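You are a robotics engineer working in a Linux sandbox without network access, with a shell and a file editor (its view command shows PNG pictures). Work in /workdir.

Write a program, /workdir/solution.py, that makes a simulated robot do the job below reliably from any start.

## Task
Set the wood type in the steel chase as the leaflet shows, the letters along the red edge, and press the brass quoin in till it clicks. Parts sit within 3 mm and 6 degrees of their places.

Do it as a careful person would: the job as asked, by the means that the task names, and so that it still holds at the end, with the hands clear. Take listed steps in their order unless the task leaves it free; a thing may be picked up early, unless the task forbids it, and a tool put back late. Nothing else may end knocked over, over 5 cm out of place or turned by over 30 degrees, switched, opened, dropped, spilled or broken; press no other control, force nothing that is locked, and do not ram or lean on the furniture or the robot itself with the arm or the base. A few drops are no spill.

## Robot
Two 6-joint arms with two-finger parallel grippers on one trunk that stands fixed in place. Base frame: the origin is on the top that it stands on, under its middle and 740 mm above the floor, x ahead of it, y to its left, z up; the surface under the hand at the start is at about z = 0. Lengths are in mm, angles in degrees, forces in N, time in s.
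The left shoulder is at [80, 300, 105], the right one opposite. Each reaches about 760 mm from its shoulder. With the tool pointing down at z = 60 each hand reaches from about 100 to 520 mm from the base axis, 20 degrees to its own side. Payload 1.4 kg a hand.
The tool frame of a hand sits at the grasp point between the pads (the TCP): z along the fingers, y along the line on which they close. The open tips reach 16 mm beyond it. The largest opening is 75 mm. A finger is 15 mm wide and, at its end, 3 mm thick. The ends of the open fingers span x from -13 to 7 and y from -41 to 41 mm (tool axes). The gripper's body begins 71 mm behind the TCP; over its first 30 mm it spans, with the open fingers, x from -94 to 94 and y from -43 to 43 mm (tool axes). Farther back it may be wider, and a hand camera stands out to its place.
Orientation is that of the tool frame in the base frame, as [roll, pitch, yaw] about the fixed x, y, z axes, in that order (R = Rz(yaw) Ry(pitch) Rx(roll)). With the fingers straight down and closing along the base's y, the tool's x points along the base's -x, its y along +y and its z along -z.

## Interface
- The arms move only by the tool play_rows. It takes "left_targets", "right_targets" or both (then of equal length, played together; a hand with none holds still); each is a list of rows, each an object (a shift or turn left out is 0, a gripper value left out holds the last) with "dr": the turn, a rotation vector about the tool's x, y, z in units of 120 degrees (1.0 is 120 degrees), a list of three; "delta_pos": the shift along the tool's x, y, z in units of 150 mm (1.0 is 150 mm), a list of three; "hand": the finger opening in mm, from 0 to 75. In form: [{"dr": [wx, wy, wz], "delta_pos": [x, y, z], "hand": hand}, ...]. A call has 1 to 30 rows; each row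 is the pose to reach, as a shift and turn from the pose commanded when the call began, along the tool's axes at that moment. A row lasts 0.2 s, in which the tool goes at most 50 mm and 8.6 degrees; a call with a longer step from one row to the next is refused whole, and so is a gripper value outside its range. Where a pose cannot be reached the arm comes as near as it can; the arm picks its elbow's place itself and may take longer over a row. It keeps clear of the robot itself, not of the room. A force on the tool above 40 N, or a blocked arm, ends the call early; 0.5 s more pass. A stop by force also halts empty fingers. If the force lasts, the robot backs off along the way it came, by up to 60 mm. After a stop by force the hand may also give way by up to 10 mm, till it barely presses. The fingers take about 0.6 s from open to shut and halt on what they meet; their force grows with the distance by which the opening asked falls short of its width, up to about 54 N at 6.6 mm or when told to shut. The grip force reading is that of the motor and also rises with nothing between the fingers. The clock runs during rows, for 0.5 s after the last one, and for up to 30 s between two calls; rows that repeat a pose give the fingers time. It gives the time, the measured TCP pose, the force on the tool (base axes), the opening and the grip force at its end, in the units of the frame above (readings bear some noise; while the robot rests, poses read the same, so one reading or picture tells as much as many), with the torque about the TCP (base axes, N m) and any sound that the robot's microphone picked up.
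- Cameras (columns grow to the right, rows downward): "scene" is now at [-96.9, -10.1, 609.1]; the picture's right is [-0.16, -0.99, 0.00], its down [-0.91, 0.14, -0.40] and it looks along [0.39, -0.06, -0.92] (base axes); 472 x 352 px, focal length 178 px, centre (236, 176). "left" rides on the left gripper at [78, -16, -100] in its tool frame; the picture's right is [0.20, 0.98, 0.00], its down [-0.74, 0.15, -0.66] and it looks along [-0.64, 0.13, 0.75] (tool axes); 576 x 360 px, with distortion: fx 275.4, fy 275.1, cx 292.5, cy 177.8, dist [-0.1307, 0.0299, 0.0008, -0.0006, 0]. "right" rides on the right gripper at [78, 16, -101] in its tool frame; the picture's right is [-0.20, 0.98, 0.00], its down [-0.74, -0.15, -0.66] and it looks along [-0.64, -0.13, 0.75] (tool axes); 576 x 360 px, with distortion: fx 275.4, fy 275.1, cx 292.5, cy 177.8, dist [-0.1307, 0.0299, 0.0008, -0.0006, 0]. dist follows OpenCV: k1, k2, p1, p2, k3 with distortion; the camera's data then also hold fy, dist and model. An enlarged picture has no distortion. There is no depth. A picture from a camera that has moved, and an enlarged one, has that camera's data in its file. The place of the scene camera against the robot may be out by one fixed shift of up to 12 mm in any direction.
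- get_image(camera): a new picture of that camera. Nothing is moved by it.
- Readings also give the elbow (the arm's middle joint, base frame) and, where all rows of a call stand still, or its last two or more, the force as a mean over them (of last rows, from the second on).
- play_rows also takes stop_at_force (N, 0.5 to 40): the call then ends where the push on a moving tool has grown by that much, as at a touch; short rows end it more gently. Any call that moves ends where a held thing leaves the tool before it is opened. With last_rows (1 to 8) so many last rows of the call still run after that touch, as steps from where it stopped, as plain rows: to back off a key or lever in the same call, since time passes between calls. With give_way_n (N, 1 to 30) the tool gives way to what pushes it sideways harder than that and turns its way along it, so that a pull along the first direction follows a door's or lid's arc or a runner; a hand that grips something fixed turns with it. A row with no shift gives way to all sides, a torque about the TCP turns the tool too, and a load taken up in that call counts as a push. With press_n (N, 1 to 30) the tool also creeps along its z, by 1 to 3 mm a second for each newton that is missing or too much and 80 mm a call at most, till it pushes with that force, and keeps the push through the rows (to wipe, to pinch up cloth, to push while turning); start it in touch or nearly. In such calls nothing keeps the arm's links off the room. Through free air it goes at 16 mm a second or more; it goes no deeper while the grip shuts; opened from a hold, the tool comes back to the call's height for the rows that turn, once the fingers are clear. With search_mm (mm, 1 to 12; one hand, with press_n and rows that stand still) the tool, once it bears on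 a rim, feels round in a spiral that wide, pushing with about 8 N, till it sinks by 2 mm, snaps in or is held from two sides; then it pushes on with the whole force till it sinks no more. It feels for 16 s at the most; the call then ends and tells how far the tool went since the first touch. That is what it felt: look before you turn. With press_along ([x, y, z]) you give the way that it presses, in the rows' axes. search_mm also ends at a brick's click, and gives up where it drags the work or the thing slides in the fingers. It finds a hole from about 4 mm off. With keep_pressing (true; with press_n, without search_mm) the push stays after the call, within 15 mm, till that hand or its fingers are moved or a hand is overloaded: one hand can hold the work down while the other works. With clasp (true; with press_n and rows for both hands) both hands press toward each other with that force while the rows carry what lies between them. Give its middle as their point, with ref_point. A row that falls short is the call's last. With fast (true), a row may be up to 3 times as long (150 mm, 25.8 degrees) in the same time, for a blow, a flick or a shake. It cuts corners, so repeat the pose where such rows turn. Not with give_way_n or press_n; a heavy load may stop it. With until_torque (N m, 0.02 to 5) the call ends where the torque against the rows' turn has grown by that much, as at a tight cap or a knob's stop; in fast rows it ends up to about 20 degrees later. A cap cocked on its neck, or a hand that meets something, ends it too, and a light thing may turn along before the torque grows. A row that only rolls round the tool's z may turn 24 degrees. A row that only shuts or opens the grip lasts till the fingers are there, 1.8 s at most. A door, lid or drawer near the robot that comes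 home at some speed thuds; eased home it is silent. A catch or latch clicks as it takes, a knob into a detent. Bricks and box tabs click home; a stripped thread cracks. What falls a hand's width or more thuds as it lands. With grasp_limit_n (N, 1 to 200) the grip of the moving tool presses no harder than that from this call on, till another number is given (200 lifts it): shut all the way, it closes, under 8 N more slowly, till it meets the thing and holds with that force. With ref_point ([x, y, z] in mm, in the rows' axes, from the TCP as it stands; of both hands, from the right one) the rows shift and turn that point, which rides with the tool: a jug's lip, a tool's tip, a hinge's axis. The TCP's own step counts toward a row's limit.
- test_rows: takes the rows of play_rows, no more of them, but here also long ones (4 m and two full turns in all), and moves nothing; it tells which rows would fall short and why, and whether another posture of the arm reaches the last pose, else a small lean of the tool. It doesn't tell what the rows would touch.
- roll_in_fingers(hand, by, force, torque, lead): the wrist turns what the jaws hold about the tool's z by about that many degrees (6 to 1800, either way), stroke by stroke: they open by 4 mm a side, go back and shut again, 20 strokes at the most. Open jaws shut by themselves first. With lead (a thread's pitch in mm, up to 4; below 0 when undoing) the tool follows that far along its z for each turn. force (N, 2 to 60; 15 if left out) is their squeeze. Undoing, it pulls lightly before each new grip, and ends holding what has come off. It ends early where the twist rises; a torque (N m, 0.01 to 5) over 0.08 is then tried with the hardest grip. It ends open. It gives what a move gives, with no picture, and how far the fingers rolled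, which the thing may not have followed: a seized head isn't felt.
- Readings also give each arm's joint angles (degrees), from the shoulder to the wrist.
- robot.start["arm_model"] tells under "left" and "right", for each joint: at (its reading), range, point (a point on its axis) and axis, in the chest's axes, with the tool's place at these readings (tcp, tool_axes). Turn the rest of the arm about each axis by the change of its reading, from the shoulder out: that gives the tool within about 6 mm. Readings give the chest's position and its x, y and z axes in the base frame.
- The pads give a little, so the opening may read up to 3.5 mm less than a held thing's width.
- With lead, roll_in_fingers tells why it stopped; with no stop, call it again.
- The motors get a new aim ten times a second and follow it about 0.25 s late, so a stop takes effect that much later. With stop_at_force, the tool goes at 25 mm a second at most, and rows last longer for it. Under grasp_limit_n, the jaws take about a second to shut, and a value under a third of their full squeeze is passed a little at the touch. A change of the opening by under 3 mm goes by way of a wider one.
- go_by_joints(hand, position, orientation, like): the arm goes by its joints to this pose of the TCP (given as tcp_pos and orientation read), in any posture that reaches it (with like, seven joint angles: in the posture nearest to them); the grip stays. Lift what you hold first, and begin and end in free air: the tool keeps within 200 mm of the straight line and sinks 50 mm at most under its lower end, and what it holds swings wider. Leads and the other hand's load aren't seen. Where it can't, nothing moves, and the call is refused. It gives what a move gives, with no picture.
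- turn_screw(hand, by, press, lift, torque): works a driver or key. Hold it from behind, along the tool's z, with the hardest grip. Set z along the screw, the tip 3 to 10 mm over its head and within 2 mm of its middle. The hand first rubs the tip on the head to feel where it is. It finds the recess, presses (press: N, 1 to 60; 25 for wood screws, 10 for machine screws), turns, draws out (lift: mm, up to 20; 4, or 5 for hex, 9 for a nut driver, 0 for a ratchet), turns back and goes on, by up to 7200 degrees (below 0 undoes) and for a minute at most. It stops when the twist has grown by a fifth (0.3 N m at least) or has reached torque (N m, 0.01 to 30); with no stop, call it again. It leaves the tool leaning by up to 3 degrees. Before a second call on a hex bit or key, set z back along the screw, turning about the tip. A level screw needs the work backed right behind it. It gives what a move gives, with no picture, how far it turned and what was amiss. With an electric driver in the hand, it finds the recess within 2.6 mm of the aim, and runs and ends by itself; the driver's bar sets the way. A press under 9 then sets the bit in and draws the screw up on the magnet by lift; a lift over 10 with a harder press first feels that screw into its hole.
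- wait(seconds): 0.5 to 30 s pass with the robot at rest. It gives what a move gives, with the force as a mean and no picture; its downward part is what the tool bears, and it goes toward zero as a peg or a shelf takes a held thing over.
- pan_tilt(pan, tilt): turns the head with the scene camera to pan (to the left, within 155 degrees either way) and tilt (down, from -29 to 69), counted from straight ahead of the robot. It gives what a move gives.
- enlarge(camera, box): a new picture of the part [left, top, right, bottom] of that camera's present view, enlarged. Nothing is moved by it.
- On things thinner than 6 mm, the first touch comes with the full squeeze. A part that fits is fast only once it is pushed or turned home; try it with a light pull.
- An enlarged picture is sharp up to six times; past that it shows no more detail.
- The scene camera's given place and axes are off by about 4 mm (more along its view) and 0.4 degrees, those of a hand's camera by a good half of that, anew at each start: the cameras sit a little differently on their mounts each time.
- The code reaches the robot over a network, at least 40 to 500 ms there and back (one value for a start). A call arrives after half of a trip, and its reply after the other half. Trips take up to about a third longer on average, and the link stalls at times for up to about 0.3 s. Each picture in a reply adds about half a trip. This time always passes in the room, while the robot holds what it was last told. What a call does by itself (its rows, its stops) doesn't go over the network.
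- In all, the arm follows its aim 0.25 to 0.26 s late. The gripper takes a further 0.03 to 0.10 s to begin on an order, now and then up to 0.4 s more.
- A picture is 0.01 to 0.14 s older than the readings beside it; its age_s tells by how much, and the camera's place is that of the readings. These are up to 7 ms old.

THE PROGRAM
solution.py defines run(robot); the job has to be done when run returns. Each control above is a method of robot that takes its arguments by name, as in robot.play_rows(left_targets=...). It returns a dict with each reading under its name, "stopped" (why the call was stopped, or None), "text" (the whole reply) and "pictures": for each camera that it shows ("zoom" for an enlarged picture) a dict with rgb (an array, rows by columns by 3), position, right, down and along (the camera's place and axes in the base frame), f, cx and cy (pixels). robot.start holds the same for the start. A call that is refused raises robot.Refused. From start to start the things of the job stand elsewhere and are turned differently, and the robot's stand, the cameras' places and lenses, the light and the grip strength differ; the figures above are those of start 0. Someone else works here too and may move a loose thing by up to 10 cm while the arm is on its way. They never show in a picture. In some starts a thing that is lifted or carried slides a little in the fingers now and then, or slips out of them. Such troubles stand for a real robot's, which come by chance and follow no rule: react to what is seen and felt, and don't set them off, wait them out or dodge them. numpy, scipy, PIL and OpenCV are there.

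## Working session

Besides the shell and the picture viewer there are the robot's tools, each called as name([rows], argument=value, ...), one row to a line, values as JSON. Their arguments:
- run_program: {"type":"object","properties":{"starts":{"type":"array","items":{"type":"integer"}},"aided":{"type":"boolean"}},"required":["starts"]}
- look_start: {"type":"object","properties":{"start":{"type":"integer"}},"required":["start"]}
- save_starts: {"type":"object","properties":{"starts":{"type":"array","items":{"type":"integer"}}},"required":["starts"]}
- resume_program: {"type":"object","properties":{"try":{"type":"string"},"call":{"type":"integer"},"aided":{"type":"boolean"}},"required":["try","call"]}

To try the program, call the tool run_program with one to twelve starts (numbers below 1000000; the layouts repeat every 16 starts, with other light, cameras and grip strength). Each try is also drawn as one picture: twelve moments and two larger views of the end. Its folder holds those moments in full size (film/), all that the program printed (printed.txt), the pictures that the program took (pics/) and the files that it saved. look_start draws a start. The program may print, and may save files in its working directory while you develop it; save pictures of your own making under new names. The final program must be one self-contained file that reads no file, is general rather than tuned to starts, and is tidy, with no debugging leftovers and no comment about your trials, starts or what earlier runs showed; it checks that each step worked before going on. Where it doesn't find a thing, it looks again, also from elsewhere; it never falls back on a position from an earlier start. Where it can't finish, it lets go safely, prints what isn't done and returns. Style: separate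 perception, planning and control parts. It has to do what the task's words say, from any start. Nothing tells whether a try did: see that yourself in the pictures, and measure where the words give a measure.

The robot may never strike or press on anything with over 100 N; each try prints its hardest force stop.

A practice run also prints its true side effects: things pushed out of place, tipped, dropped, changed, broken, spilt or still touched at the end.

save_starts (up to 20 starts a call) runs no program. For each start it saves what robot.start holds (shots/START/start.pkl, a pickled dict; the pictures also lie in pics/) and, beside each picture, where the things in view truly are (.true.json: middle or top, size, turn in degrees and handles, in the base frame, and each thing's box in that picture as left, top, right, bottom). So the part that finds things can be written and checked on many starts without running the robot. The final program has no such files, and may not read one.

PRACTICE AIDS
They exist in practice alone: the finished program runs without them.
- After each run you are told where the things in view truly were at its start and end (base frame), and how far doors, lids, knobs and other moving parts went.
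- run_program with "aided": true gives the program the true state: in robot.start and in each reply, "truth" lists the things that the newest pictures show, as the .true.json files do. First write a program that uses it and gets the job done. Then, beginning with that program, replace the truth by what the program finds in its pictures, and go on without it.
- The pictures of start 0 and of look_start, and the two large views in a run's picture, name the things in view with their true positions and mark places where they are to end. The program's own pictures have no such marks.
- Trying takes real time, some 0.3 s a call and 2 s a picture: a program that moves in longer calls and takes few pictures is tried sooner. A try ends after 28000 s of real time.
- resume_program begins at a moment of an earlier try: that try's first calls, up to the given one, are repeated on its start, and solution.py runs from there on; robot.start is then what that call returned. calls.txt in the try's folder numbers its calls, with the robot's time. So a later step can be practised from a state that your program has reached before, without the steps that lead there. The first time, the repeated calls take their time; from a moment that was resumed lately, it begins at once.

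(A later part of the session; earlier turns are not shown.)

View /workdir/pics/a.png

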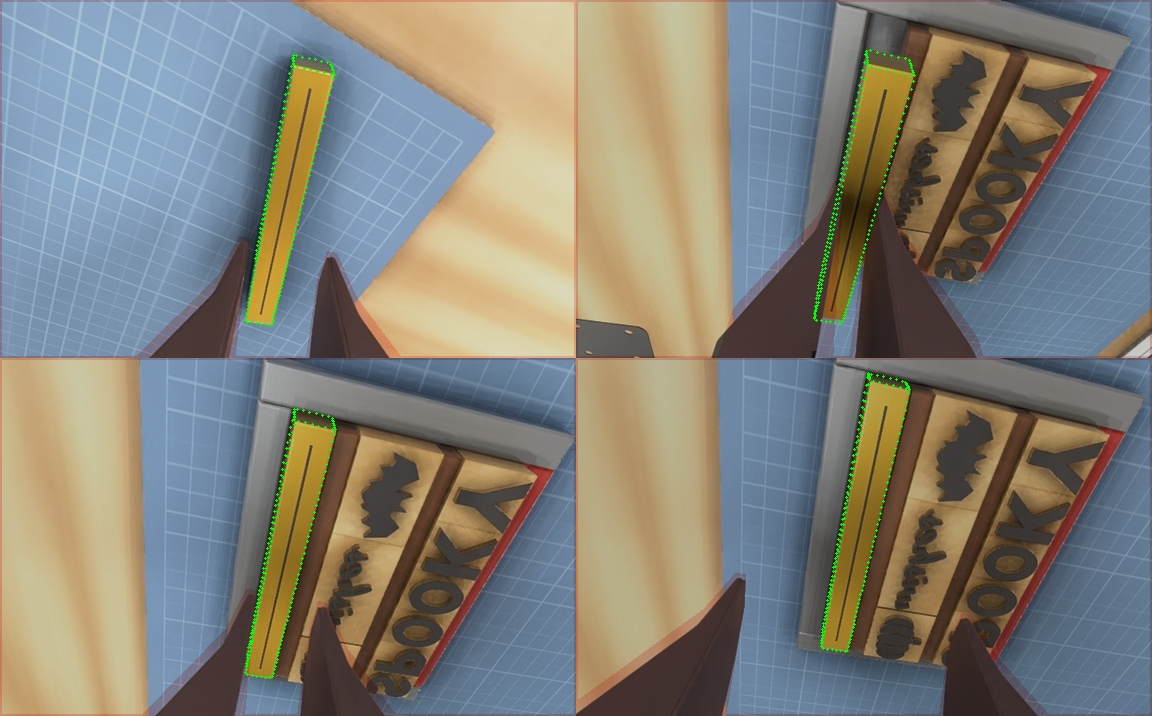

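```bash
cd /workdir; wc -l src/*; ls runs | tail -5
```

```text
    13 src/head.py
    94 src/p0_geometry.py
   186 src/p1_things.py
   312 src/p2_view.py
   395 src/p3_things.py
    82 src/p4_scene.py
   115 src/p5_kinematics.py
   365 src/p6_plans.py
   230 src/p7_arm.py
   171 src/p8_eyes.py
   223 src/p9_hands.py
   181 src/pa_job.py
  2367 total
013_start3
014_start3
015_start3
016_start3
017_start3
```

```bash
cd /workdir; cat src/p7_arm.py src/p9_hands.py
```

```text
# ======================================================================================
# Control: one arm
# ======================================================================================

DEAD_BAND = np.array([0.28, 0.6, 0.6, 0.35, 0.33, 0.48])   # degrees that each joint trails by, at first
HEAVY = np.array([0, 1, 1, 0, 0, 0], bool)      # joints that stick, and then move by a jerk


def take_picture(robot, camera, box=None):
    if box is None:
        return View(robot.get_image(camera=camera)["pictures"][camera])
    return View(robot.enlarge(camera=camera, box=[int(edge) for edge in box])["pictures"]["zoom"])


class ArmModel:
    """Learns from located pictures where the tool truly is at given joint readings."""

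    PRIOR = [1] * 3 + [2.5] * 3 + [0.1, 0.2, 0.6, 0.6] + [13] * 3 + [0.7] * 2 + [0.5] * 3 + [0.3] * 3 + [0.12] * 6
    SAG, PLAY = [0, 0, 1.2, 1.2], [-0.1, 0, 0, 0, -0.05, -0.1]
    NOISE = np.array([0.6, 0.6, 0.4, 0.12, 0.12, 0.15])

    def __init__(self, kinematics):
        self.kinematics = kinematics
        self.weights = np.r_[np.zeros(6), self.SAG, np.zeros(11), self.PLAY]
        self.doubt = np.diag(np.square(self.PRIOR))
        self.last_fix = None

    def _causes(self, angles, senses):
        """What offsets, sag, the base's seat, the camera's seat and play do to the tool."""
        tool, points, axes = self.kinematics.chain(angles)
        tcp = tool[:3, 3]
        joints = np.vstack([np.radians(np.cross(axes, tcp - points)).T, axes.T])
        wrist = points[5] + axes[5] * ((points[4] - points[5]) @ axes[5])
        masses = ((1.2, points[1:3].mean(0), 1), (1.0, points[2:4].mean(0), 2), (0.4, points[3], 2),
                  (0.7, wrist, 3), (0.7, wrist + 75 * tool[:3, 2], 5))
        torques = [sum(-9.81e-3 * mass * np.cross(at - points[j], EZ) @ axes[j]
                       for mass, at, link in masses if link >= j) for j in range(1, 5)]
        base_tilt = np.vstack([np.radians(np.cross([EX, EY], tcp - points[0])).T, np.eye(3, 2)])
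        return np.hstack([joints, joints[:, 1:5] * torques, np.eye(6, 3), base_tilt,
                          np.kron(np.eye(2), tool[:3, :3]), joints * senses])

    def error(self, angles, senses):
        """The step from the pose that is read to the true one."""
        step = self._causes(angles, senses) @ self.weights
        if self.last_fix:
            there, left_over = self.last_fix
            step = step + left_over * math.exp(-(norm(angles - there) / 30) ** 2)
        return step

    def error_doubt(self, angles, senses):
        causes = self._causes(angles, senses)
        return causes @ self.doubt @ causes.T + np.diag(self.NOISE ** 2)

    def learn(self, angles, senses, step, anchored):
        """Takes in a measured error; its x and y count only where the grid cell is beyond doubt."""
        used = slice(0 if anchored else 2, 6)
        causes = self._causes(angles, senses)
        gain = self.doubt @ causes[used].T @ np.linalg.inv(self.error_doubt(angles, senses)[used, used])
        self.weights = self.weights + gain @ (step - causes @ self.weights)[used]
        self.doubt = self.doubt - gain @ causes[used] @ self.doubt
        self.last_fix = angles, step - causes @ self.weights


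class Arm:
    """Moves one hand to true poses, leading each joint by what its friction holds back."""

    def __init__(self, robot, side):
        start = robot.start
        self.robot, self.side, self.outward = robot, side, 1 if side == "left" else -1
        chest = pose_of(start["chest position"], np.array(start["chest axes"]).T)
        self.kinematics = Kinematics(start["arm_model"][side], chest)
        self.model = ArmModel(self.kinematics)
        self.bias, self.band = np.zeros(6), DEAD_BAND
        self.senses = np.zeros(6)
        self._take(start)
        self.given_mount = inverse(self.reading) @ View(start["pictures"][side]).pose
        self.mount = self.given_mount
        self.held = None        # the part in the hand, with its pose in the tool's frame
        self.command = self.reading         # the pose that the robot was last told
        self.aim = self.goal = self.angles  # that pose's joint angles, and those it is meant to bring about

    def _take(self, reply):
        rotation = Rotation.from_euler("xyz", reply[self.side + "_orientation"], degrees=True)
        self.reading = pose_of(reply[self.side + "_tcp_pos"], rotation.as_matrix())
        self.opening = reply[self.side + "_opening"]
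        self.force = np.array(reply[self.side + "_ft_force"])
        self.reply = reply

    def _angles_of(self, reading):
        angles = self.kinematics.solve(reading)
        if angles is None:
            raise Trouble(f"a pose is out of the {self.side} arm's reach")
        return angles

    @property
    def angles(self):
        return self._angles_of(self.reading)

    @property
    def pose(self):
        """Where the tool truly is, as well as is known."""
        return nudged(self.reading, self.model.error(self.angles, self.senses))

    def pose_at(self, angles):
        return nudged(self.kinematics.forward(angles), self.model.error(angles, self.senses))

    def solve(self, target, rounds=1):
        """The joint readings at which the tool truly is at the target; None out of reach."""
        angles = self.kinematics.solve(target)
        for _ in range(rounds):
            if angles is not None:
                angles = self.kinematics.solve(nudged(target, -self.model.error(angles, self.senses)))
        return angles

    def angles_for(self, target):
        angles = self.solve(target, 3)
        if angles is None:
            raise Trouble(f"a pose is out of the {self.side} arm's reach")
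        return angles

    def sync(self):
        """Makes the robot's commanded pose known again, by sending it to where it is."""
        orientation = Rotation.from_matrix(self.reading[:3, :3]).as_euler("xyz", degrees=True)
        self.command = self.reading
        self.aim = self.goal = self.angles
        try:
            self._take(self.robot.go_by_joints(hand=self.side, position=self.command[:3, 3].tolist(),
                                               orientation=orientation.tolist()))
        except self.robot.Refused as refusal:
            trace('sync refused', refusal)
            pass

    def _rows(self, commands, opening):
        rows = []
        for command in commands:
            local = inverse(self.command) @ command
            rows.append({"delta_pos": (local[:3, 3] / 150).tolist(),
                         "dr": (turn_vector(local[:3, :3]) / 120).tolist()})
            if opening is not None:
                rows[-1]["hand"] = float(opening)
        return {self.side + "_targets": rows}

    def reaches(self, target, opening):
        """Whether the robot can go to a true pose without meeting itself."""
        command = self.kinematics.forward(self.angles_for(target))
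        return "short" not in self.robot.test_rows(**self._rows([command], opening))["text"]

    def play(self, commands, opening=None):
        """Plays commanded poses, and checks that nothing stopped them and that the part is still held."""
        commands = [pose for start, end in zip([self.command, *commands], commands) for pose in line(start, end, 46, 8)]
        for first in range(0, len(commands), 30):
            batch = commands[first:first + 30]
            try:
                self._take(self.robot.play_rows(**self._rows(batch, opening)))
            except self.robot.Refused as refusal:
                raise Trouble(f"a move was refused: {refusal}") from refusal
            self.command, stopped = batch[-1], self.reply["stopped"]
            if stopped or "short" in self.reply["text"]:
                trace('STOP', self.reply['text'])
                self.sync()
            if self.held and self.opening < np.ptp(self.held.corners[:, 1]) / 2:
                name, self.held = self.held.kind.name, None
                raise Trouble(f"the {name} slipped out of the {self.side} hand")
            if self.command is not batch[-1]:
                raise Trouble(f"the {self.side} arm was stopped: {stopped or 'out of reach'}")

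    def run_joints(self, path, free=True, opening=None):
        """Goes through joint angles; free of contact, it learns from what each joint falls short."""
        start = previous = self.angles if free else self.goal
        commands = []
        for angles in path:
            self.senses = np.clip(self.senses + (angles - previous) / 0.035, -1, 1)
            self.aim = np.where(angles == previous, self.aim, angles + self.bias + self.senses * self.band)
            commands.append(self.kinematics.forward(self.aim))
            previous = angles
        self.goal = path[-1]
        self.play(commands + commands[-1:], opening)
        if free:
            telling = (self.goal != start) & (~HEAVY | (np.abs(self.angles - start) > 0.3))
            short = np.clip(self.goal - self.angles, -0.25, 0.25) * telling
            self.bias = np.clip(self.bias + 0.55 * short, -DEAD_BAND, DEAD_BAND)
            self.band = np.clip(self.band + 0.15 * short * self.senses, 0.5 * DEAD_BAND, 1.6 * DEAD_BAND)

    def glide(self, *targets, pace=12, free=True, opening=None):
        """Goes in straight lines through true poses, at pace mm a row. Where the way isn't free, they
        may lie beyond what the tool meets; it then pushes like a spring."""
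        stops = [self.kinematics.forward(angles)
                 for angles in (self.angles if free else self.goal, *map(self.angles_for, targets))]
        self.run_joints([self._angles_of(pose) for start, end in zip(stops, stops[1:])
                         for pose in line(start, end, pace, min(pace / 2, 6))], free, opening)

    def _trim(self, step):
        """Makes a small step with the light joints alone."""
        weights, change = np.array([3, 3, 1, 2, 2, 4]), np.zeros(6)
        slope = self.kinematics.jacobian(self.angles)[:, ~HEAVY]
        change[~HEAVY] = np.linalg.lstsq(slope * weights[:, None], step * weights, rcond=None)[0]
        self.run_joints([self.angles + change * (np.abs(change) > 0.04)])

    def settle(self, target, tolerance=0.8, pace=12):
        """Goes to a true pose and trims what is left; gives the distance that remains."""
        self.glide(target, pace=pace)
        for _ in range(4):
            step = step_between(self.pose, target)
            if norm(step[:2]) > 2.5 + tolerance or abs(step[2]) > 1 + tolerance:
                self.glide(target, pace=pace)
            elif norm(step[:2]) > tolerance or norm(step[3:]) > 0.4 + tolerance:
                self._trim(step)
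            else:
                break
        trace('   settle', _, step_between(target, self.pose).round(1))
        return gap_between(self.pose, target)[0]

    def relax(self):
        """Stops pushing."""
        self.goal, self.aim = self.angles, self.angles + self.bias
        self.play([self.kinematics.forward(self.aim)])

    def grip(self, opening):
        self.play([self.command], opening)

    def view(self):
        """A picture by this hand's camera, posed where the camera is thought to be."""
        view = take_picture(self.robot, self.side)
        self.reading = view.pose @ inverse(self.given_mount)
        view.pose = self.pose @ self.mount
        return view

    def fix(self, camera, anchored):
        """Takes in where the camera truly was for its last picture."""
        self.model.learn(self.angles, self.senses, step_between(self.reading, camera @ inverse(self.mount)), anchored)
# ======================================================================================
# Control: taking, setting, pushing and pressing parts
# ======================================================================================


class Hands:
    """The two arms, of which one works while the other is folded away."""

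    SIDE_GAP = 3.5                              # between a part that comes down and its left neighbour
    ROW_GAPS = (2.5, 10.5, 9.5, 8.3, 0.5)       # and the row before; a finger has to fit in there

    def __init__(self, arms, eyes):
        self.arms, self.eyes = arms, eyes
        self.parks = {arm: arm.angles for arm in arms}
        self.active = None
        self.calibrated = set()

    @property
    def scene(self):
        return self.eyes.scene

    def space(self, without=None):
        return Space(self.scene, {arm: arm.angles for arm in self.arms}, without)

    def _travel(self, arm, target, opening=None):
        carried = apply(arm.held.pose, arm.held.kind.edges.points[::3]) if arm.held else None
        path = self.space().route(arm, target, arm.opening if opening is None else opening, carried)
        arm.run_joints(path, opening=opening)

    def park(self, arms):
        for arm in sorted(arms, key=lambda arm: arm is not self.active):
            if np.abs(arm.angles - self.parks[arm]).max() < 4:
                continue
            if self.scene:
                self._travel(arm, arm.pose_at(self.parks[arm]))
            else:
                arm.run_joints(arm.kinematics.sweep(arm.angles, self.parks[arm]))

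    def go(self, arm, target, opening=None):
        """Takes a free way to a pose, after the other arm has made room."""
        self.park([other for other in self.arms if other is not arm])
        self.active = arm
        if arm not in self.calibrated:
            self._calibrate(arm)
        self._travel(arm, target, opening)

    def _calibrate(self, arm):
        """Measures over the bare mat how the camera sits on the hand, and where the hand truly is."""
        self.calibrated.add(arm)
        for spot in clear_spots(self.scene, arm):
            way = unit((spot - arm.kinematics.points[0]) * [1, 1, 0])
            tool = pose_of(spot - 40 * way + 85 * EZ, upright(180 + angle_about(EZ, EX, way)))
            if self.space().pose_cost(arm, tool, 75) < math.inf:
                self._travel(arm, tool, 75)
                if self.eyes.find_fingers(arm):
                    break
        self.eyes.look(arm)

    def scan(self, spot):
        for arm, tool in viewpoints(self.space(), self.arms, spot)[:1]:
            self.go(arm, tool, 75)
            self.eyes.scan(arm, spot)

    def rise(self, arm):
        """Lifts the hand, with what it holds, clear of the things on the table."""
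        points = np.vstack([hand_points(round(arm.opening))] + ([arm.held.corners] if arm.held else []))
        rise = CARRY - apply(arm.pose, points)[:, 2].min()
        if rise > 2:
            arm.glide(shifted(arm.pose, rise * EZ), pace=16)

    def pick(self, part, grasp):
        """Takes a part, unless it turns out to lie otherwise than the grasp was planned for."""
        arm = grasp.arm
        self.go(arm, hover_over(part.pose @ grasp.pose), grasp.opening)
        seen = self.eyes.inspect(arm, part)
        if not seen or seen.kind is not part.kind or np.greater(gap_between(part.pose, seen.pose), (8, 10)).any():
            return
        tool = seen.pose @ grasp.pose
        if self.space(seen).pose_cost(arm, tool, grasp.opening) == math.inf:
            return
        if not arm.reaches(tool, grasp.opening):
            raise Trouble(f"the {arm.side} arm can't reach the {part.kind.name}")
        arm.settle(backed(tool, 16), 1.5)
        if arm.settle(tool, pace=6) > 3.5:
            raise Trouble(f"the fingers met something at the {part.kind.name}")
        x, _, z, _, swing, _ = step_between(np.eye(4), inverse(tool) @ arm.pose)
        arm.grip(0)
        trace('gripped', arm.opening, grasp.width, arm.reply[arm.side + '_gripper_force'])
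        if not -3.5 < arm.opening - grasp.width < 1.5:
            arm.grip(grasp.opening)
            raise Trouble(f"the fingers didn't close on the {part.kind.name}")
        arm.held = replace(seen, pose=inverse(grasp.pose @ pose_of([x, 0, z], turn(EY * swing))))
        self.scene.loose.remove(seen)
        self.rise(arm)

    def let_go(self, arm, opening):
        arm.relax()
        part, arm.held = replace(arm.held, pose=arm.pose @ arm.held.pose), None
        self.scene.loose.append(part)
        arm.grip(opening)
        return part

    def put_down(self, arm, rest, opening):
        """Leaves the held part on the mat, to be taken again."""
        def tool_at_rest():
            pose = put_down_pose(arm.held.kind, rest, inverse(arm.held.pose), self.scene.ground)
            if pose is None:
                raise Trouble(f"the {arm.held.kind.name} has turned in the fingers")
            return pose @ inverse(arm.held.pose)

        self.go(arm, shifted(tool_at_rest(), EZ * (CARRY - MAT_TOP)))
        whole = self.eyes.look(arm)
        self.eyes.measure_held(arm, whole)
        self.eyes.review(whole, rest[:3, 3])
        tool, space = tool_at_rest(), self.space()
        if space.pose_cost(arm, tool, opening) == math.inf or not space.has_room(arm.held.kind, rest):
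            raise Trouble(f"the place for the {arm.held.kind.name} isn't free")
        arm.glide(shifted(tool, EZ * 5))
        arm.glide(shifted(tool, -EZ * 2), pace=3, free=False)
        part = self.let_go(arm, opening)
        x, y, _ = part.middle - apply(rest, part.kind.middle)
        part.pose = shifted(rest, [x, y, 0])
        arm.glide(backed(tool, 14), hover_over(tool), pace=16)

    def drop_gently(self, arm):
        """Lowers the held part onto what lies under it, and lets go."""
        points = apply(arm.pose, np.vstack([hand_points(round(arm.opening)), arm.held.kind.edges.at(arm.held.pose).points]))
        arm.glide(shifted(arm.pose, -EZ * (points[:, 2] - self.space().heights(points)).min()), pace=5, free=False)
        self.let_go(arm, min(arm.opening + 10, 75))
        self.rise(arm)

    def set_part(self, arm, slot):
        """Stands the held part in the chase, against its left neighbour."""
        kind, scene = slot.kind, self.scene
        if kind.reversible and arm.held.pose[0, 0] * arm.outward > 0:
            arm.held.pose = arm.held.pose @ HALF_TURN
        side, gap = self.SIDE_GAP, self.ROW_GAPS[slot.row]
        if kind.is_block and slot.pose[0, 3] - kind.width / 2 > 1 - OPENING[0] / 2:
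            side += max(SLOTS[len(scene.placed) - 1].offset(scene.placed[-1], scene.chase)[0], 0)

        def at(right, near, up, tilt=0.0):
            pivot = pose_of(-EX * kind.width / 2)
            pose = slot.pose @ pose_of([right, -near, up]) @ pivot @ pose_of(rotation=turn(-EY * tilt)) @ inverse(pivot)
            return scene.chase.pose @ pose @ inverse(arm.held.pose)

        def height():
            return slot.offset(replace(arm.held, pose=arm.pose @ arm.held.pose), scene.chase)[2]

        for attempt in range(3):
            self.go(arm, at(side, gap, CARRY - MAT_TOP))
            self.eyes.measure_held(arm, self.eyes.see_chase(arm))
            if arm.held.score < 0.4 or not can_set(arm, kind, inverse(arm.held.pose)):
                raise Trouble(f"the {kind.name} has shifted in the fingers")
            if gap_between(arm.pose, at(side, gap, CARRY - MAT_TOP))[0] > 15:
                continue
            level = 12 if kind.is_block and slot.ends_row else 5.5
            tilt, push = 5 * (not kind.is_block), gap if slot.row else -2
            arm.settle(at(side + attempt, gap, 27, tilt))
            arm.settle(at(side + attempt, gap, level, tilt), pace=5)
            if height() < level + tilt + 4:
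                arm.glide(at(-3, gap if slot.row else 1, level, tilt), at(-2.5, push, level), at(-1.5, push, -4),
                          pace=2, free=False)
                for right, up in ((-2.5, -9), (0, -14)):
                    if height() > (7 if kind is QUOIN else 1.5):
                        trace('deeper', round(height(), 1), arm.force)
                        arm.glide(at(right, push, up), pace=2, free=False)
                trace('down', slot.offset(replace(arm.held, pose=arm.pose @ arm.held.pose), scene.chase).round(1), arm.force)
                if height() < (9 if kind is QUOIN else 3.5):
                    break
            arm.relax()
            self.rise(arm)
        else:
            raise Trouble(f"the {kind.name} doesn't go into its place")
        part = self.let_go(arm, kind.depth + 7)
        arm.glide(shifted(arm.pose, EZ * 40), pace=20)
        self.eyes.check(arm, part, slot)

    def look_into(self, arm, slot):
        """Looks whether a part that went missing stands in its slot."""
        part = Thing(slot.kind, self.scene.chase.pose @ slot.pose)
        self.go(arm, shifted(part.pose @ setting_grasps(arm, slot.kind)[0].pose, EZ * 45), 75)
        self.scene.loose.append(part)
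        self.eyes.check(arm, part, slot)

    def push_home(self, arm, part, slot):
        """Slides a part toward the red edge with the near one of the open fingers; the far one is raised."""
        facing, depth = -arm.outward, part.kind.depth
        rotation = turn(EX * 18) @ tool_axes(-EY * facing, -EZ)
        x, y = slot.pose[:2, 3] + slot.offset(part, self.scene.chase)[:2] - [0, depth / 2]
        home = slot.pose[1, 3] - depth / 2

        def at(along, up):
            return self.scene.chase.pose @ pose_of([x, along, up] - rotation @ [0, facing * 37.5, TIP], rotation)

        self.go(arm, at(y - 3, 38), 75)
        self.eyes.look(arm)
        arm.settle(at(y - 3, 29))
        arm.settle(at(y - 3, WALL + 3), pace=5)
        arm.glide(at(min(y + 0.5, home), 7.5), at(home + 2.5, 7.5), pace=2, free=False)
        trace('pushed', step_between(at(home, 7.5), arm.pose).round(1), arm.force)
        arm.glide(at(home - 3, 8), at(home - 3, 28), at(home - 3, 52), pace=6, free=False)
        part.pose = self.scene.chase.pose @ slot.pose
        self.eyes.check(arm, part, slot)

    def press(self, arm, part, slot):
        """Presses on the quoin with the shut fingers, a little harder each time; tells whether it clicked."""
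        def at(up):
            return self.scene.chase.pose @ slot.pose @ pose_of(EZ * (QUOIN.height + up + TIP), tool_axes(EY * arm.outward, -EZ))

        self.go(arm, at(35), 0)
        arm.settle(at(slot.offset(part, self.scene.chase)[2] + 6))
        clicked = False
        for depth in (0, 6, 12, 18, 24, 30, 36, 42, 48, 54, 60):
            arm.glide(at(-depth), pace=3, free=False)
            trace('press', depth, step_between(at(0), arm.pose).round(1), arm.force, (arm.aim - arm.angles).round(2), arm.reply[arm.side + '_moment'], [(k, v) for k, v in arm.reply.items() if 'sound' in k])
            clicked = "click" in arm.reply["text"]
            if clicked or arm.force[2] > 33:
                trace(arm.reply['text'])
                break
        arm.glide(at(10), at(45), pace=6, free=False)
        arm.grip(75)
        self.eyes.check(arm, part, slot)
        return clicked
```

```bash
cd /workdir; cat src/pa_job.py src/p8_eyes.py; cat dev/dbg.py dev/stub.sh dev/build.py
```

```text
# ======================================================================================
# The job: what to do next, as judged by what is seen
# ======================================================================================


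class Job:
    """Fills the slots of the forme in their order."""

    PATIENCE = 24       # steps that one slot may take

    def __init__(self, robot):
        self.arms = [Arm(robot, side) for side in ("left", "right")]
        self.eyes = Eyes(robot, self.arms)
        self.hands = Hands(self.arms, self.eyes)
        self.barred = []        # grasps that went wrong: arm, tool pose
        self.unfound = 0        # parts that the last search didn't turn up
        self.steps = self.pushes = 0
        self.clicked = False

    @property
    def scene(self):
        return self.eyes.scene

    @property
    def slot(self):
        """The slot that is due; None when all are filled."""
        return next(iter(SLOTS[len(self.scene.placed) if self.scene else 0:]), None)

    def _fold(self, near, far):
        """Has the arms park turned outward by these angles: those that stand by the mat, and the others."""
        middle = self.scene.mat.pose[1, 3] if self.scene else 0
        self.hands.parks = {arm: arm.kinematics.folded(arm.outward * (near if arm.outward * middle > -30 else far))
                            for arm in self.arms}

    def _survey(self, outward):
        self._fold(outward, 0)
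        self.hands.park(self.arms)
        self.eyes.survey()

    def _looks(self):
        """Ever wider looks: about the hand, from the head with the arms turned aside, and over the whole table."""
        if self.hands.active and self.scene.chase:
            yield partial(self.hands.scan, self.hands.active.pose[:3, 3] * [1, 1, 0] + MAT_TOP * EZ)
            if self.slot.kind in self.scene.missing:
                yield lambda: self.hands.look_into(self.setter(), self.slot)
        for outward in (0, -50, 55):
            yield partial(self._survey, outward)
        if self.scene:
            spots = apply(self.scene.mat.pose, raster((-220, -70, 80), range(-420, 421, 140), [0]))
            bases = np.array([arm.kinematics.points[0] for arm in self.arms])
            for spot in sorted(spots, key=lambda spot: norm(bases - spot, axis=1).min()):
                yield partial(self.hands.scan, spot)

    def search(self):
        """Looks till the chase and all parts are found, or there is nowhere left to look."""
        for look in self._looks():
            try:
                look()
            except Trouble as trouble:
                trace('look failed', trouble)
                continue
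            if self.scene and self.scene.chase and not self.scene.missing:
                break
        self.unfound = len(self.scene.missing) if self.scene else 0

    def plan(self, part, slot):
        """The part to move next, and how: this one or, where no hand gets at it, one in its way."""
        for mover, goal in [(part, slot)] + [(other, None) for other in blockers(self.scene, part)]:
            for near, far in ((25, 0), (60, 60)):
                self._fold(near, far)
                move = Planner(self.scene, self.hands.parks, mover, goal, self.barred).next_move()
                if move:
                    return mover, move
        self.barred = []
        self.scene.loose.remove(part)
        raise Trouble(f"no hand can take hold of the {part.kind.name}")

    def move(self, part, slot):
        part, move = self.plan(part, slot)
        arm = move.grasp.arm
        trace('== move', part.kind.name, part.middle.round(), arm.side, 'set' if move.rest is None else apply(move.rest, part.kind.middle).round(), round(move.cost, 1), 'lean', round(lean_of(part.pose @ move.grasp.pose)))
        try:
            self.hands.pick(part, move.grasp)
        except Trouble:
            self.barred.append((arm, part.pose @ move.grasp.pose))
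            raise
        if arm.held and move.rest is None:
            self.pushes = 0
            self.hands.set_part(arm, slot)
        elif arm.held:
            self.hands.put_down(arm, move.rest, move.grasp.opening)

    def put_away(self, arm, slot):
        """Frees a hand whose move went wrong."""
        part = replace(arm.held, pose=arm.pose @ arm.held.pose)
        grasp = Grasp(arm, inverse(arm.held.pose), np.ptp(arm.held.corners[:, 1]))
        for goal in (slot if slot and slot.kind is part.kind else None, None):
            move = Planner(self.scene, self.hands.parks, part, goal).next_rest(grasp)
            if move:
                return self.hands.put_down(arm, move.rest, move.grasp.opening)
        return self.hands.drop_gently(arm)

    def setter(self):
        """The arm that works best at the slot that is due."""
        setters = setting_costs(Space(self.scene, self.hands.parks), self.scene.chase, self.arms, self.slot)
        if not setters:
            raise Trouble("no arm reaches the chase")
        return min(setters, key=lambda arm: setters[arm] - 2 * (arm is self.hands.active))

    def step(self):
        """Does the one thing that is due."""
        scene, slot = self.scene, self.slot
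        for arm in self.arms:
            if arm.held:
                return self.put_away(arm, slot)
        parts = [part for part in scene.loose if part.kind is slot.kind] if scene and scene.chase else []
        if not parts or len(scene.missing) > self.unfound:
            self.steps += 6 * (not parts)
            return self.search()
        part = min(parts, key=lambda part: norm(slot.offset(part, scene.chase)[:3]))
        strays = [other for other in scene.loose if other is not part and scene.is_in_chase(other)]
        lag = slot.lag(part, scene.chase)
        trace('step', len(scene.placed), part.kind.name, lag and round(lag, 1), self.pushes)
        if strays:
            return self.move(strays[0], None)
        if lag is None or self.pushes > 2 and lag > 3.5:
            return self.move(part, slot)
        if part.kind is QUOIN and not self.clicked:
            self.pushes += 1
            self.clicked = self.hands.press(self.setter(), part, slot)
            self.steps += 100 * (not self.clicked)
        elif part.kind is not QUOIN and lag > (2 if slot.row else 3.5) and self.pushes <= 2:
            self.pushes += 1
            self.hands.push_home(self.setter(), part, slot)
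        else:
            scene.loose.remove(part)
            scene.placed.append(part)
            self.barred, self.steps, self.pushes = [], 0, 0
        return None

    def recover(self):
        """Brings the working hand clear after a step that went wrong."""
        if self.hands.active:
            with suppress(Trouble):
                self.hands.active.relax()
                self.hands.rise(self.hands.active)

    def run(self):
        for arm in self.arms:
            arm.sync()
        while self.steps < self.PATIENCE and self.slot:
            self.steps += 1
            try:
                self.step()
            except Trouble as trouble:
                print(f"Going on after this: {trouble}.")
                trace('TROUBLE', trouble)
                self.recover()
        self.finish()

    def finish(self):
        """Lets go, clears the hands, and tells what isn't done."""
        for arm in self.arms:
            if arm.held:
                with suppress(Trouble):
                    self.put_away(arm, None)
            if arm.held:
                with suppress(Trouble):
                    self.hands.drop_gently(arm)
        self._fold(25, 0)
        with suppress(Trouble):
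            self.hands.park(self.arms)
        unset = PARTS[len(self.scene.placed):] if self.scene else PARTS
        if unset:
            print("Not done. Not set:", ", ".join(kind.name for kind in unset))
        else:
            print("The forme is set, and the quoin has clicked.")


def run(robot):
    Job(robot).run()
# ======================================================================================
# Control: taking pictures, and keeping the scene and the arms' models up to date
# ======================================================================================


class Eyes:
    """Looks through the head's camera and those of the hands."""

    SHARP = 1.7     # pixels per mm that it takes to tell the parts apart

    def __init__(self, robot, arms):
        self.robot, self.arms = robot, arms
        self.scene = None
        self.head = None        # the true pose of the scene camera

    def _enlarged(self, camera, whole, corner, size):
        view = take_picture(self.robot, camera, [*corner, *(corner + size)])
        view.pose = whole.pose
        match_exposure([view], whole)
        return view

    def _tiles(self, camera, whole, points):
        """Enlarged pictures that cover some points of a whole one."""
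        pixels = np.clip(whole.project(points), 0, whole.size)
        size = np.round(whole.size / np.clip(self.SHARP / whole.scale(points.mean(0)), 1, 6))
        low = np.minimum(pixels.min(0), whole.size - size)
        high = np.maximum(pixels.max(0) - size, low)
        counts = np.ceil((high - low) / (size - 2)).astype(int) + 1
        return [self._enlarged(camera, whole, corner, size) for corner in raster(*map(np.linspace, low, high, counts))]

    def _hide_arms(self, view):
        for arm in self.arms:
            for start, end, radius in arm.kinematics.bones(arm.angles):
                view.hide(np.vstack([start + BALL * (radius + 10), end + BALL * (radius + 10)]))

    def _hide_hand(self, arm, view, with_part=True):
        tool = view.pose @ inverse(arm.mount)
        for hull in hand_hulls(arm.opening):
            view.hide(apply(tool, hull))
        if with_part and arm.held:
            view.hide((apply(tool, arm.held.corners)[:, None] + 2 * BALL).reshape(-1, 3))

    def survey(self):
        """Goes over the whole table with the scene camera."""
        whole = take_picture(self.robot, "scene")
        if self.scene:
            whole.pose = self.head
        self._hide_arms(whole)
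        mat = self.scene.mat.pose if self.scene else sight_mat(whole)
        if mat is None:
            return
        low, high = (0, mat[1, 3] - 500), (TABLE[1][0], mat[1, 3] + 500)
        tiles = self._tiles("scene", whole, box_corners([*low, 0], [*high, 30]))
        for tile in tiles:
            self._hide_arms(tile)
        if not self.scene:
            mat = find_mat(whole, tiles, mat)
            if mat is None:
                return
            self.scene, self.head = Scene(mat), whole.pose
        top = top_view(tiles, low, high, LEVEL, 1.5)
        self.scene.take_in(top)
        trace('survey', len(tiles), [k.name for k in self.scene.missing], pic=(top, self.scene.things))

    def look(self, arm):
        """A picture by the arm's camera; where the mat shows, the arm learns its true pose from it."""
        view = arm.view()
        self._hide_hand(arm, view)
        expected, doubt = view.eye.copy(), arm.model.error_doubt(arm.angles, arm.senses)[:2, :2]
        camera = locate_on_grid([view], self.scene.mat.pose)
        if camera is not None:
            view.pose = camera
            anchored = anchor(view, self.scene, expected, doubt)
            arm.fix(view.pose, anchored)
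        trace('look', arm.side, ((view.eye - expected).round(1), anchored) if camera is not None else 'NOT LOCATED')
        return view

    def zoom(self, arm, whole, points, with_part=True):
        """An enlarged picture of some points of the hand's last view."""
        pixels = whole.project(points)
        size = np.round(np.clip(max((np.ptp(pixels, axis=0) + 40) / whole.size), 0.25, 1) * whole.size)
        corner = np.clip((pixels.min(0) + pixels.max(0) - size) / 2, 0, whole.size - size)
        view = self._enlarged(arm.side, whole, corner, size)
        view.cast = whole.cast
        self._hide_hand(arm, view, with_part)
        return view

    def _top(self, views, spot, reach):
        top = top_view(views, spot[:2] - reach, spot[:2] + reach, LEVEL, 1.5)
        top.cast = views[0].cast
        return top

    def review(self, whole, spot):
        """Brings the parts about a spot up to date."""
        self.scene.review(self._top([whole], spot, 130), whole)

    def scan(self, arm, spot):
        """Looks closely over the area about a spot."""
        whole = self.look(arm)
        tiles = self._tiles(arm.side, whole, spot + box_corners([-90, -90, 0], [90, 90, 0]))
        for tile in tiles:
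            tile.cast = whole.cast
            self._hide_hand(arm, tile)
        top = self._top([whole, *tiles], spot, 130)
        self.scene.take_in(top)
        trace('scan', spot.round(), len(tiles), [k.name for k in self.scene.missing], pic=(top, self.scene.things))

    def find_fingers(self, arm):
        """Measures how the camera sits on the hand, by the open fingers; they need a plain background."""
        view = self.zoom(arm, arm.view(), apply(arm.pose, box_corners([0, -50, 0], [10, 50, 32])))
        view.pose = arm.given_mount
        mount = mount_from_fingers(view, arm.opening)
        if mount is not None:
            arm.mount = mount
        trace('fingers', arm.side, None if mount is None else step_between(arm.given_mount, mount)[:3].round(1))
        return mount is not None

    def inspect(self, arm, part):
        """Measures a loose part from close by, and reviews what lies about it.
        Gives the part that is found in its place, if any."""
        scene, whole = self.scene, self.look(arm)
        scene.loose.remove(part)
        ground, others = scene.ground, scene.things
        view = self.zoom(arm, whole, part.corners)
        rough = fit_resting(whole, part.kind, part.pose, ground, others, 3)
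        poses = [rough.pose, rough.pose @ HALF_TURN][:1 + (part.kind is S)]
        seen = max((fit_resting(view, part.kind, pose, ground, others, 1.2) for pose in poses), key=lambda thing: thing.score)
        trace('inspect', part.kind.name, round(seen.score, 2), step_between(part.pose, seen.pose).round(1), pic=(view, [seen]))
        if not seen.is_sure:
            finder = Finder(self._top([whole, view], part.middle, 110), ground)
            rival = identify(finder, whole, part.middle, scene.unset_kinds, others)
            rival = max(rival, fit_resting(view, rival.kind, rival.pose, ground, others, 1.2), key=lambda thing: thing.score)
            trace('rival', rival.kind.name, round(rival.score, 2), step_between(part.pose, rival.pose).round(1), pic=(whole, [rival]))
            if rival.score > seen.score + 0.04:
                seen = rival
        if scene.admits(seen):
            scene.loose.append(seen)
        self.review(whole, part.middle)
        return seen if seen in scene.loose else None

    def measure_held(self, arm, whole):
        """Fits the part in the fingers anew."""
        tool = whole.pose @ inverse(arm.mount)
        view = self.zoom(arm, whole, apply(tool, arm.held.corners), with_part=False)
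        seen = fit_held(view, arm.held.kind, tool, tool @ arm.held.pose)
        trace('held', seen.kind.name, round(seen.score, 2), arm.opening, pic=(view, [seen]))
        arm.held = replace(seen, pose=inverse(tool) @ seen.pose)

    def see_chase(self, arm):
        """Measures the chase anew; gives the picture."""
        scene, whole = self.scene, self.look(arm)
        seen = fit(whole, CHASE, scene.chase.pose, [3, 3, 0.01, 0.01, 0.01, 3], 2, scene.around(scene.chase))
        trace('chase', round(seen.score, 2), step_between(scene.chase.pose, seen.pose).round(2), pic=(whole, [seen]))
        if seen.score < 0.45:
            seen = find_chase(self._top([whole], scene.chase.middle, 200))
            if seen is None:
                raise Trouble("the chase isn't where it was")
        scene.move_chase(seen)
        return whole

    def check(self, arm, part, slot):
        """Measures a part that was left in or near its slot; it is forgotten where it doesn't show."""
        scene, whole = self.scene, self.see_chase(arm)
        scene.loose.remove(part)
        view = self.zoom(arm, whole, part.corners)
        seen = fit_in_chase(view, part, scene.chase.pose @ slot.pose, scene.things)
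        trace('check', part.kind.name, round(seen.score, 2), slot.offset(seen, scene.chase).round(1), pic=(view, [seen]))
        if seen.score > 0.42:
            scene.loose.append(seen)
        else:
            self.review(whole, part.middle)
import S, cv2, numpy as np, os, time, pickle, traceback
np.set_printoptions(suppress=True,linewidth=200,precision=2)
N=[0]; R=[None]
def overlay(view,things):
    im=np.clip(view.rgb[...,::-1],0,255).astype(np.uint8).copy(); im[~view.clear]=(im[~view.clear]*[.8,.8,1]).astype(np.uint8)
    for th in things:
        for p in view.project(S.edges_in(view,th.kind,th.pose).points):
            if abs(p).max()<5000: cv2.circle(im,tuple(np.round(p).astype(int).tolist()),1,(0,255,0),-1)
    return im
def trace(*a,pic=None):
    tag=''
    if pic:
        N[0]+=1; os.makedirs('dbg',exist_ok=True); tag=f'#{N[0]}'
        cv2.imwrite(f'dbg/{N[0]:03d}.jpg',overlay(*pic))
        v=pic[0]; w=object.__new__(S.View); w.__dict__={k:x for k,x in v.__dict__.items() if k not in('colours','tones','raw_tones','blue')}; w.rgb=np.clip(v.rgb,0,255).astype(np.uint8)
        sc=R[0].job.scene if R[0] and R[0].job else None
        pickle.dump((a,w,[(t.kind.name,t.pose) for t in pic[1]],sc and (sc.mat.pose,[(t.kind.name,t.pose,t.score) for t in sc.things],len(sc.placed))),open(f'dbg/{N[0]:03d}.pkl','wb'))
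    with open('trace.txt','a') as f: print(f'[{R[0].n}]' if R[0] else '',*a,tag,file=f)
class Count:
    def __init__(s,r): s.r=r; s.n=0; s.start=r.start; s.Refused=r.Refused; s.job=None; s.truth=None; R[0]=s
    def __getattr__(s,k):
        if k.startswith('__'): raise AttributeError(k)
        f=getattr(s.r,k)
        def g(**a):
            s.n+=1; r=f(**a); s.last=r
            if r.get('truth'): s.truth=r['truth']
            if 'time_s' in r: s.t=r['time_s']
            import re
            m=re.search(r'(?im)^.*(sound|thud|click).*$',r.get('text',''))
            if m: trace('SOUND',m.group(0)[:200])
            return r
        return g
KI={k.name:k for k in S.KINDS+[S.CHASE]}
class P(pickle.Pickler):
    def persistent_id(s,o):
        if isinstance(o,Count): return 'robot'
        if isinstance(o,S.Kind): return o.name
class U(pickle.Unpickler):
    def persistent_load(s,i): return R[0] if i=='robot' else KI[i]
_step=S.Job.step
def step(self):
    R[0].job=self; os.makedirs('ck',exist_ok=True)
    for a in self.arms: a.reply={k:v for k,v in a.reply.items() if k!='pictures'}
    with open(f'ck/{R[0].n}.pkl','wb') as f: P(f).dump(self)
    return _step(self)
S.Job.step=step
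S.trace=trace
def main(robot,ck=None):
    robot=Count(robot); t0=time.process_time()
    try:
        if ck:
            job=U(open(ck,'rb')).load(); robot.n=int(os.path.basename(ck)[:-4]); job.steps-=1
            sync=S.Arm.sync; cnt=[0]
            def skip(self):
                cnt[0]+=1
                if cnt[0]>2: sync(self)
            S.Arm.sync=skip; job.run()
        else: S.run(robot)
    except Exception: print(traceback.format_exc()[-1500:]); trace(traceback.format_exc())
    print('calls',robot.n,'cpu',round(time.process_time()-t0))
#!/bin/bash
# dev/stub.sh [checkpoint]
cd /workdir; python3 dev/build.py
CK=None; [ -n "$1" ] && CK="'/workdir/$1'"
printf "import sys\nsys.path.insert(0,'/workdir/dev')\nimport dbg\ndef run(robot): dbg.main(robot,$CK)\n" > solution.py
import glob,sys,re
def source():
    return '\n\n\n'.join(open(f).read().strip('\n') for f in ['/workdir/src/head.py']+sorted(glob.glob('/workdir/src/p*.py')))+'\n'
if __name__=='__main__':
    s=source(); open('/workdir/dev/S.py','w').write(s+'\ndef trace(*a,**k): pass\nKINDS=list(dict.fromkeys(PARTS))\n')
    if len(sys.argv)>1: open('/workdir/solution.py','w').write(re.sub(r'(?m)^ *trace\(.*\n','',s))
```

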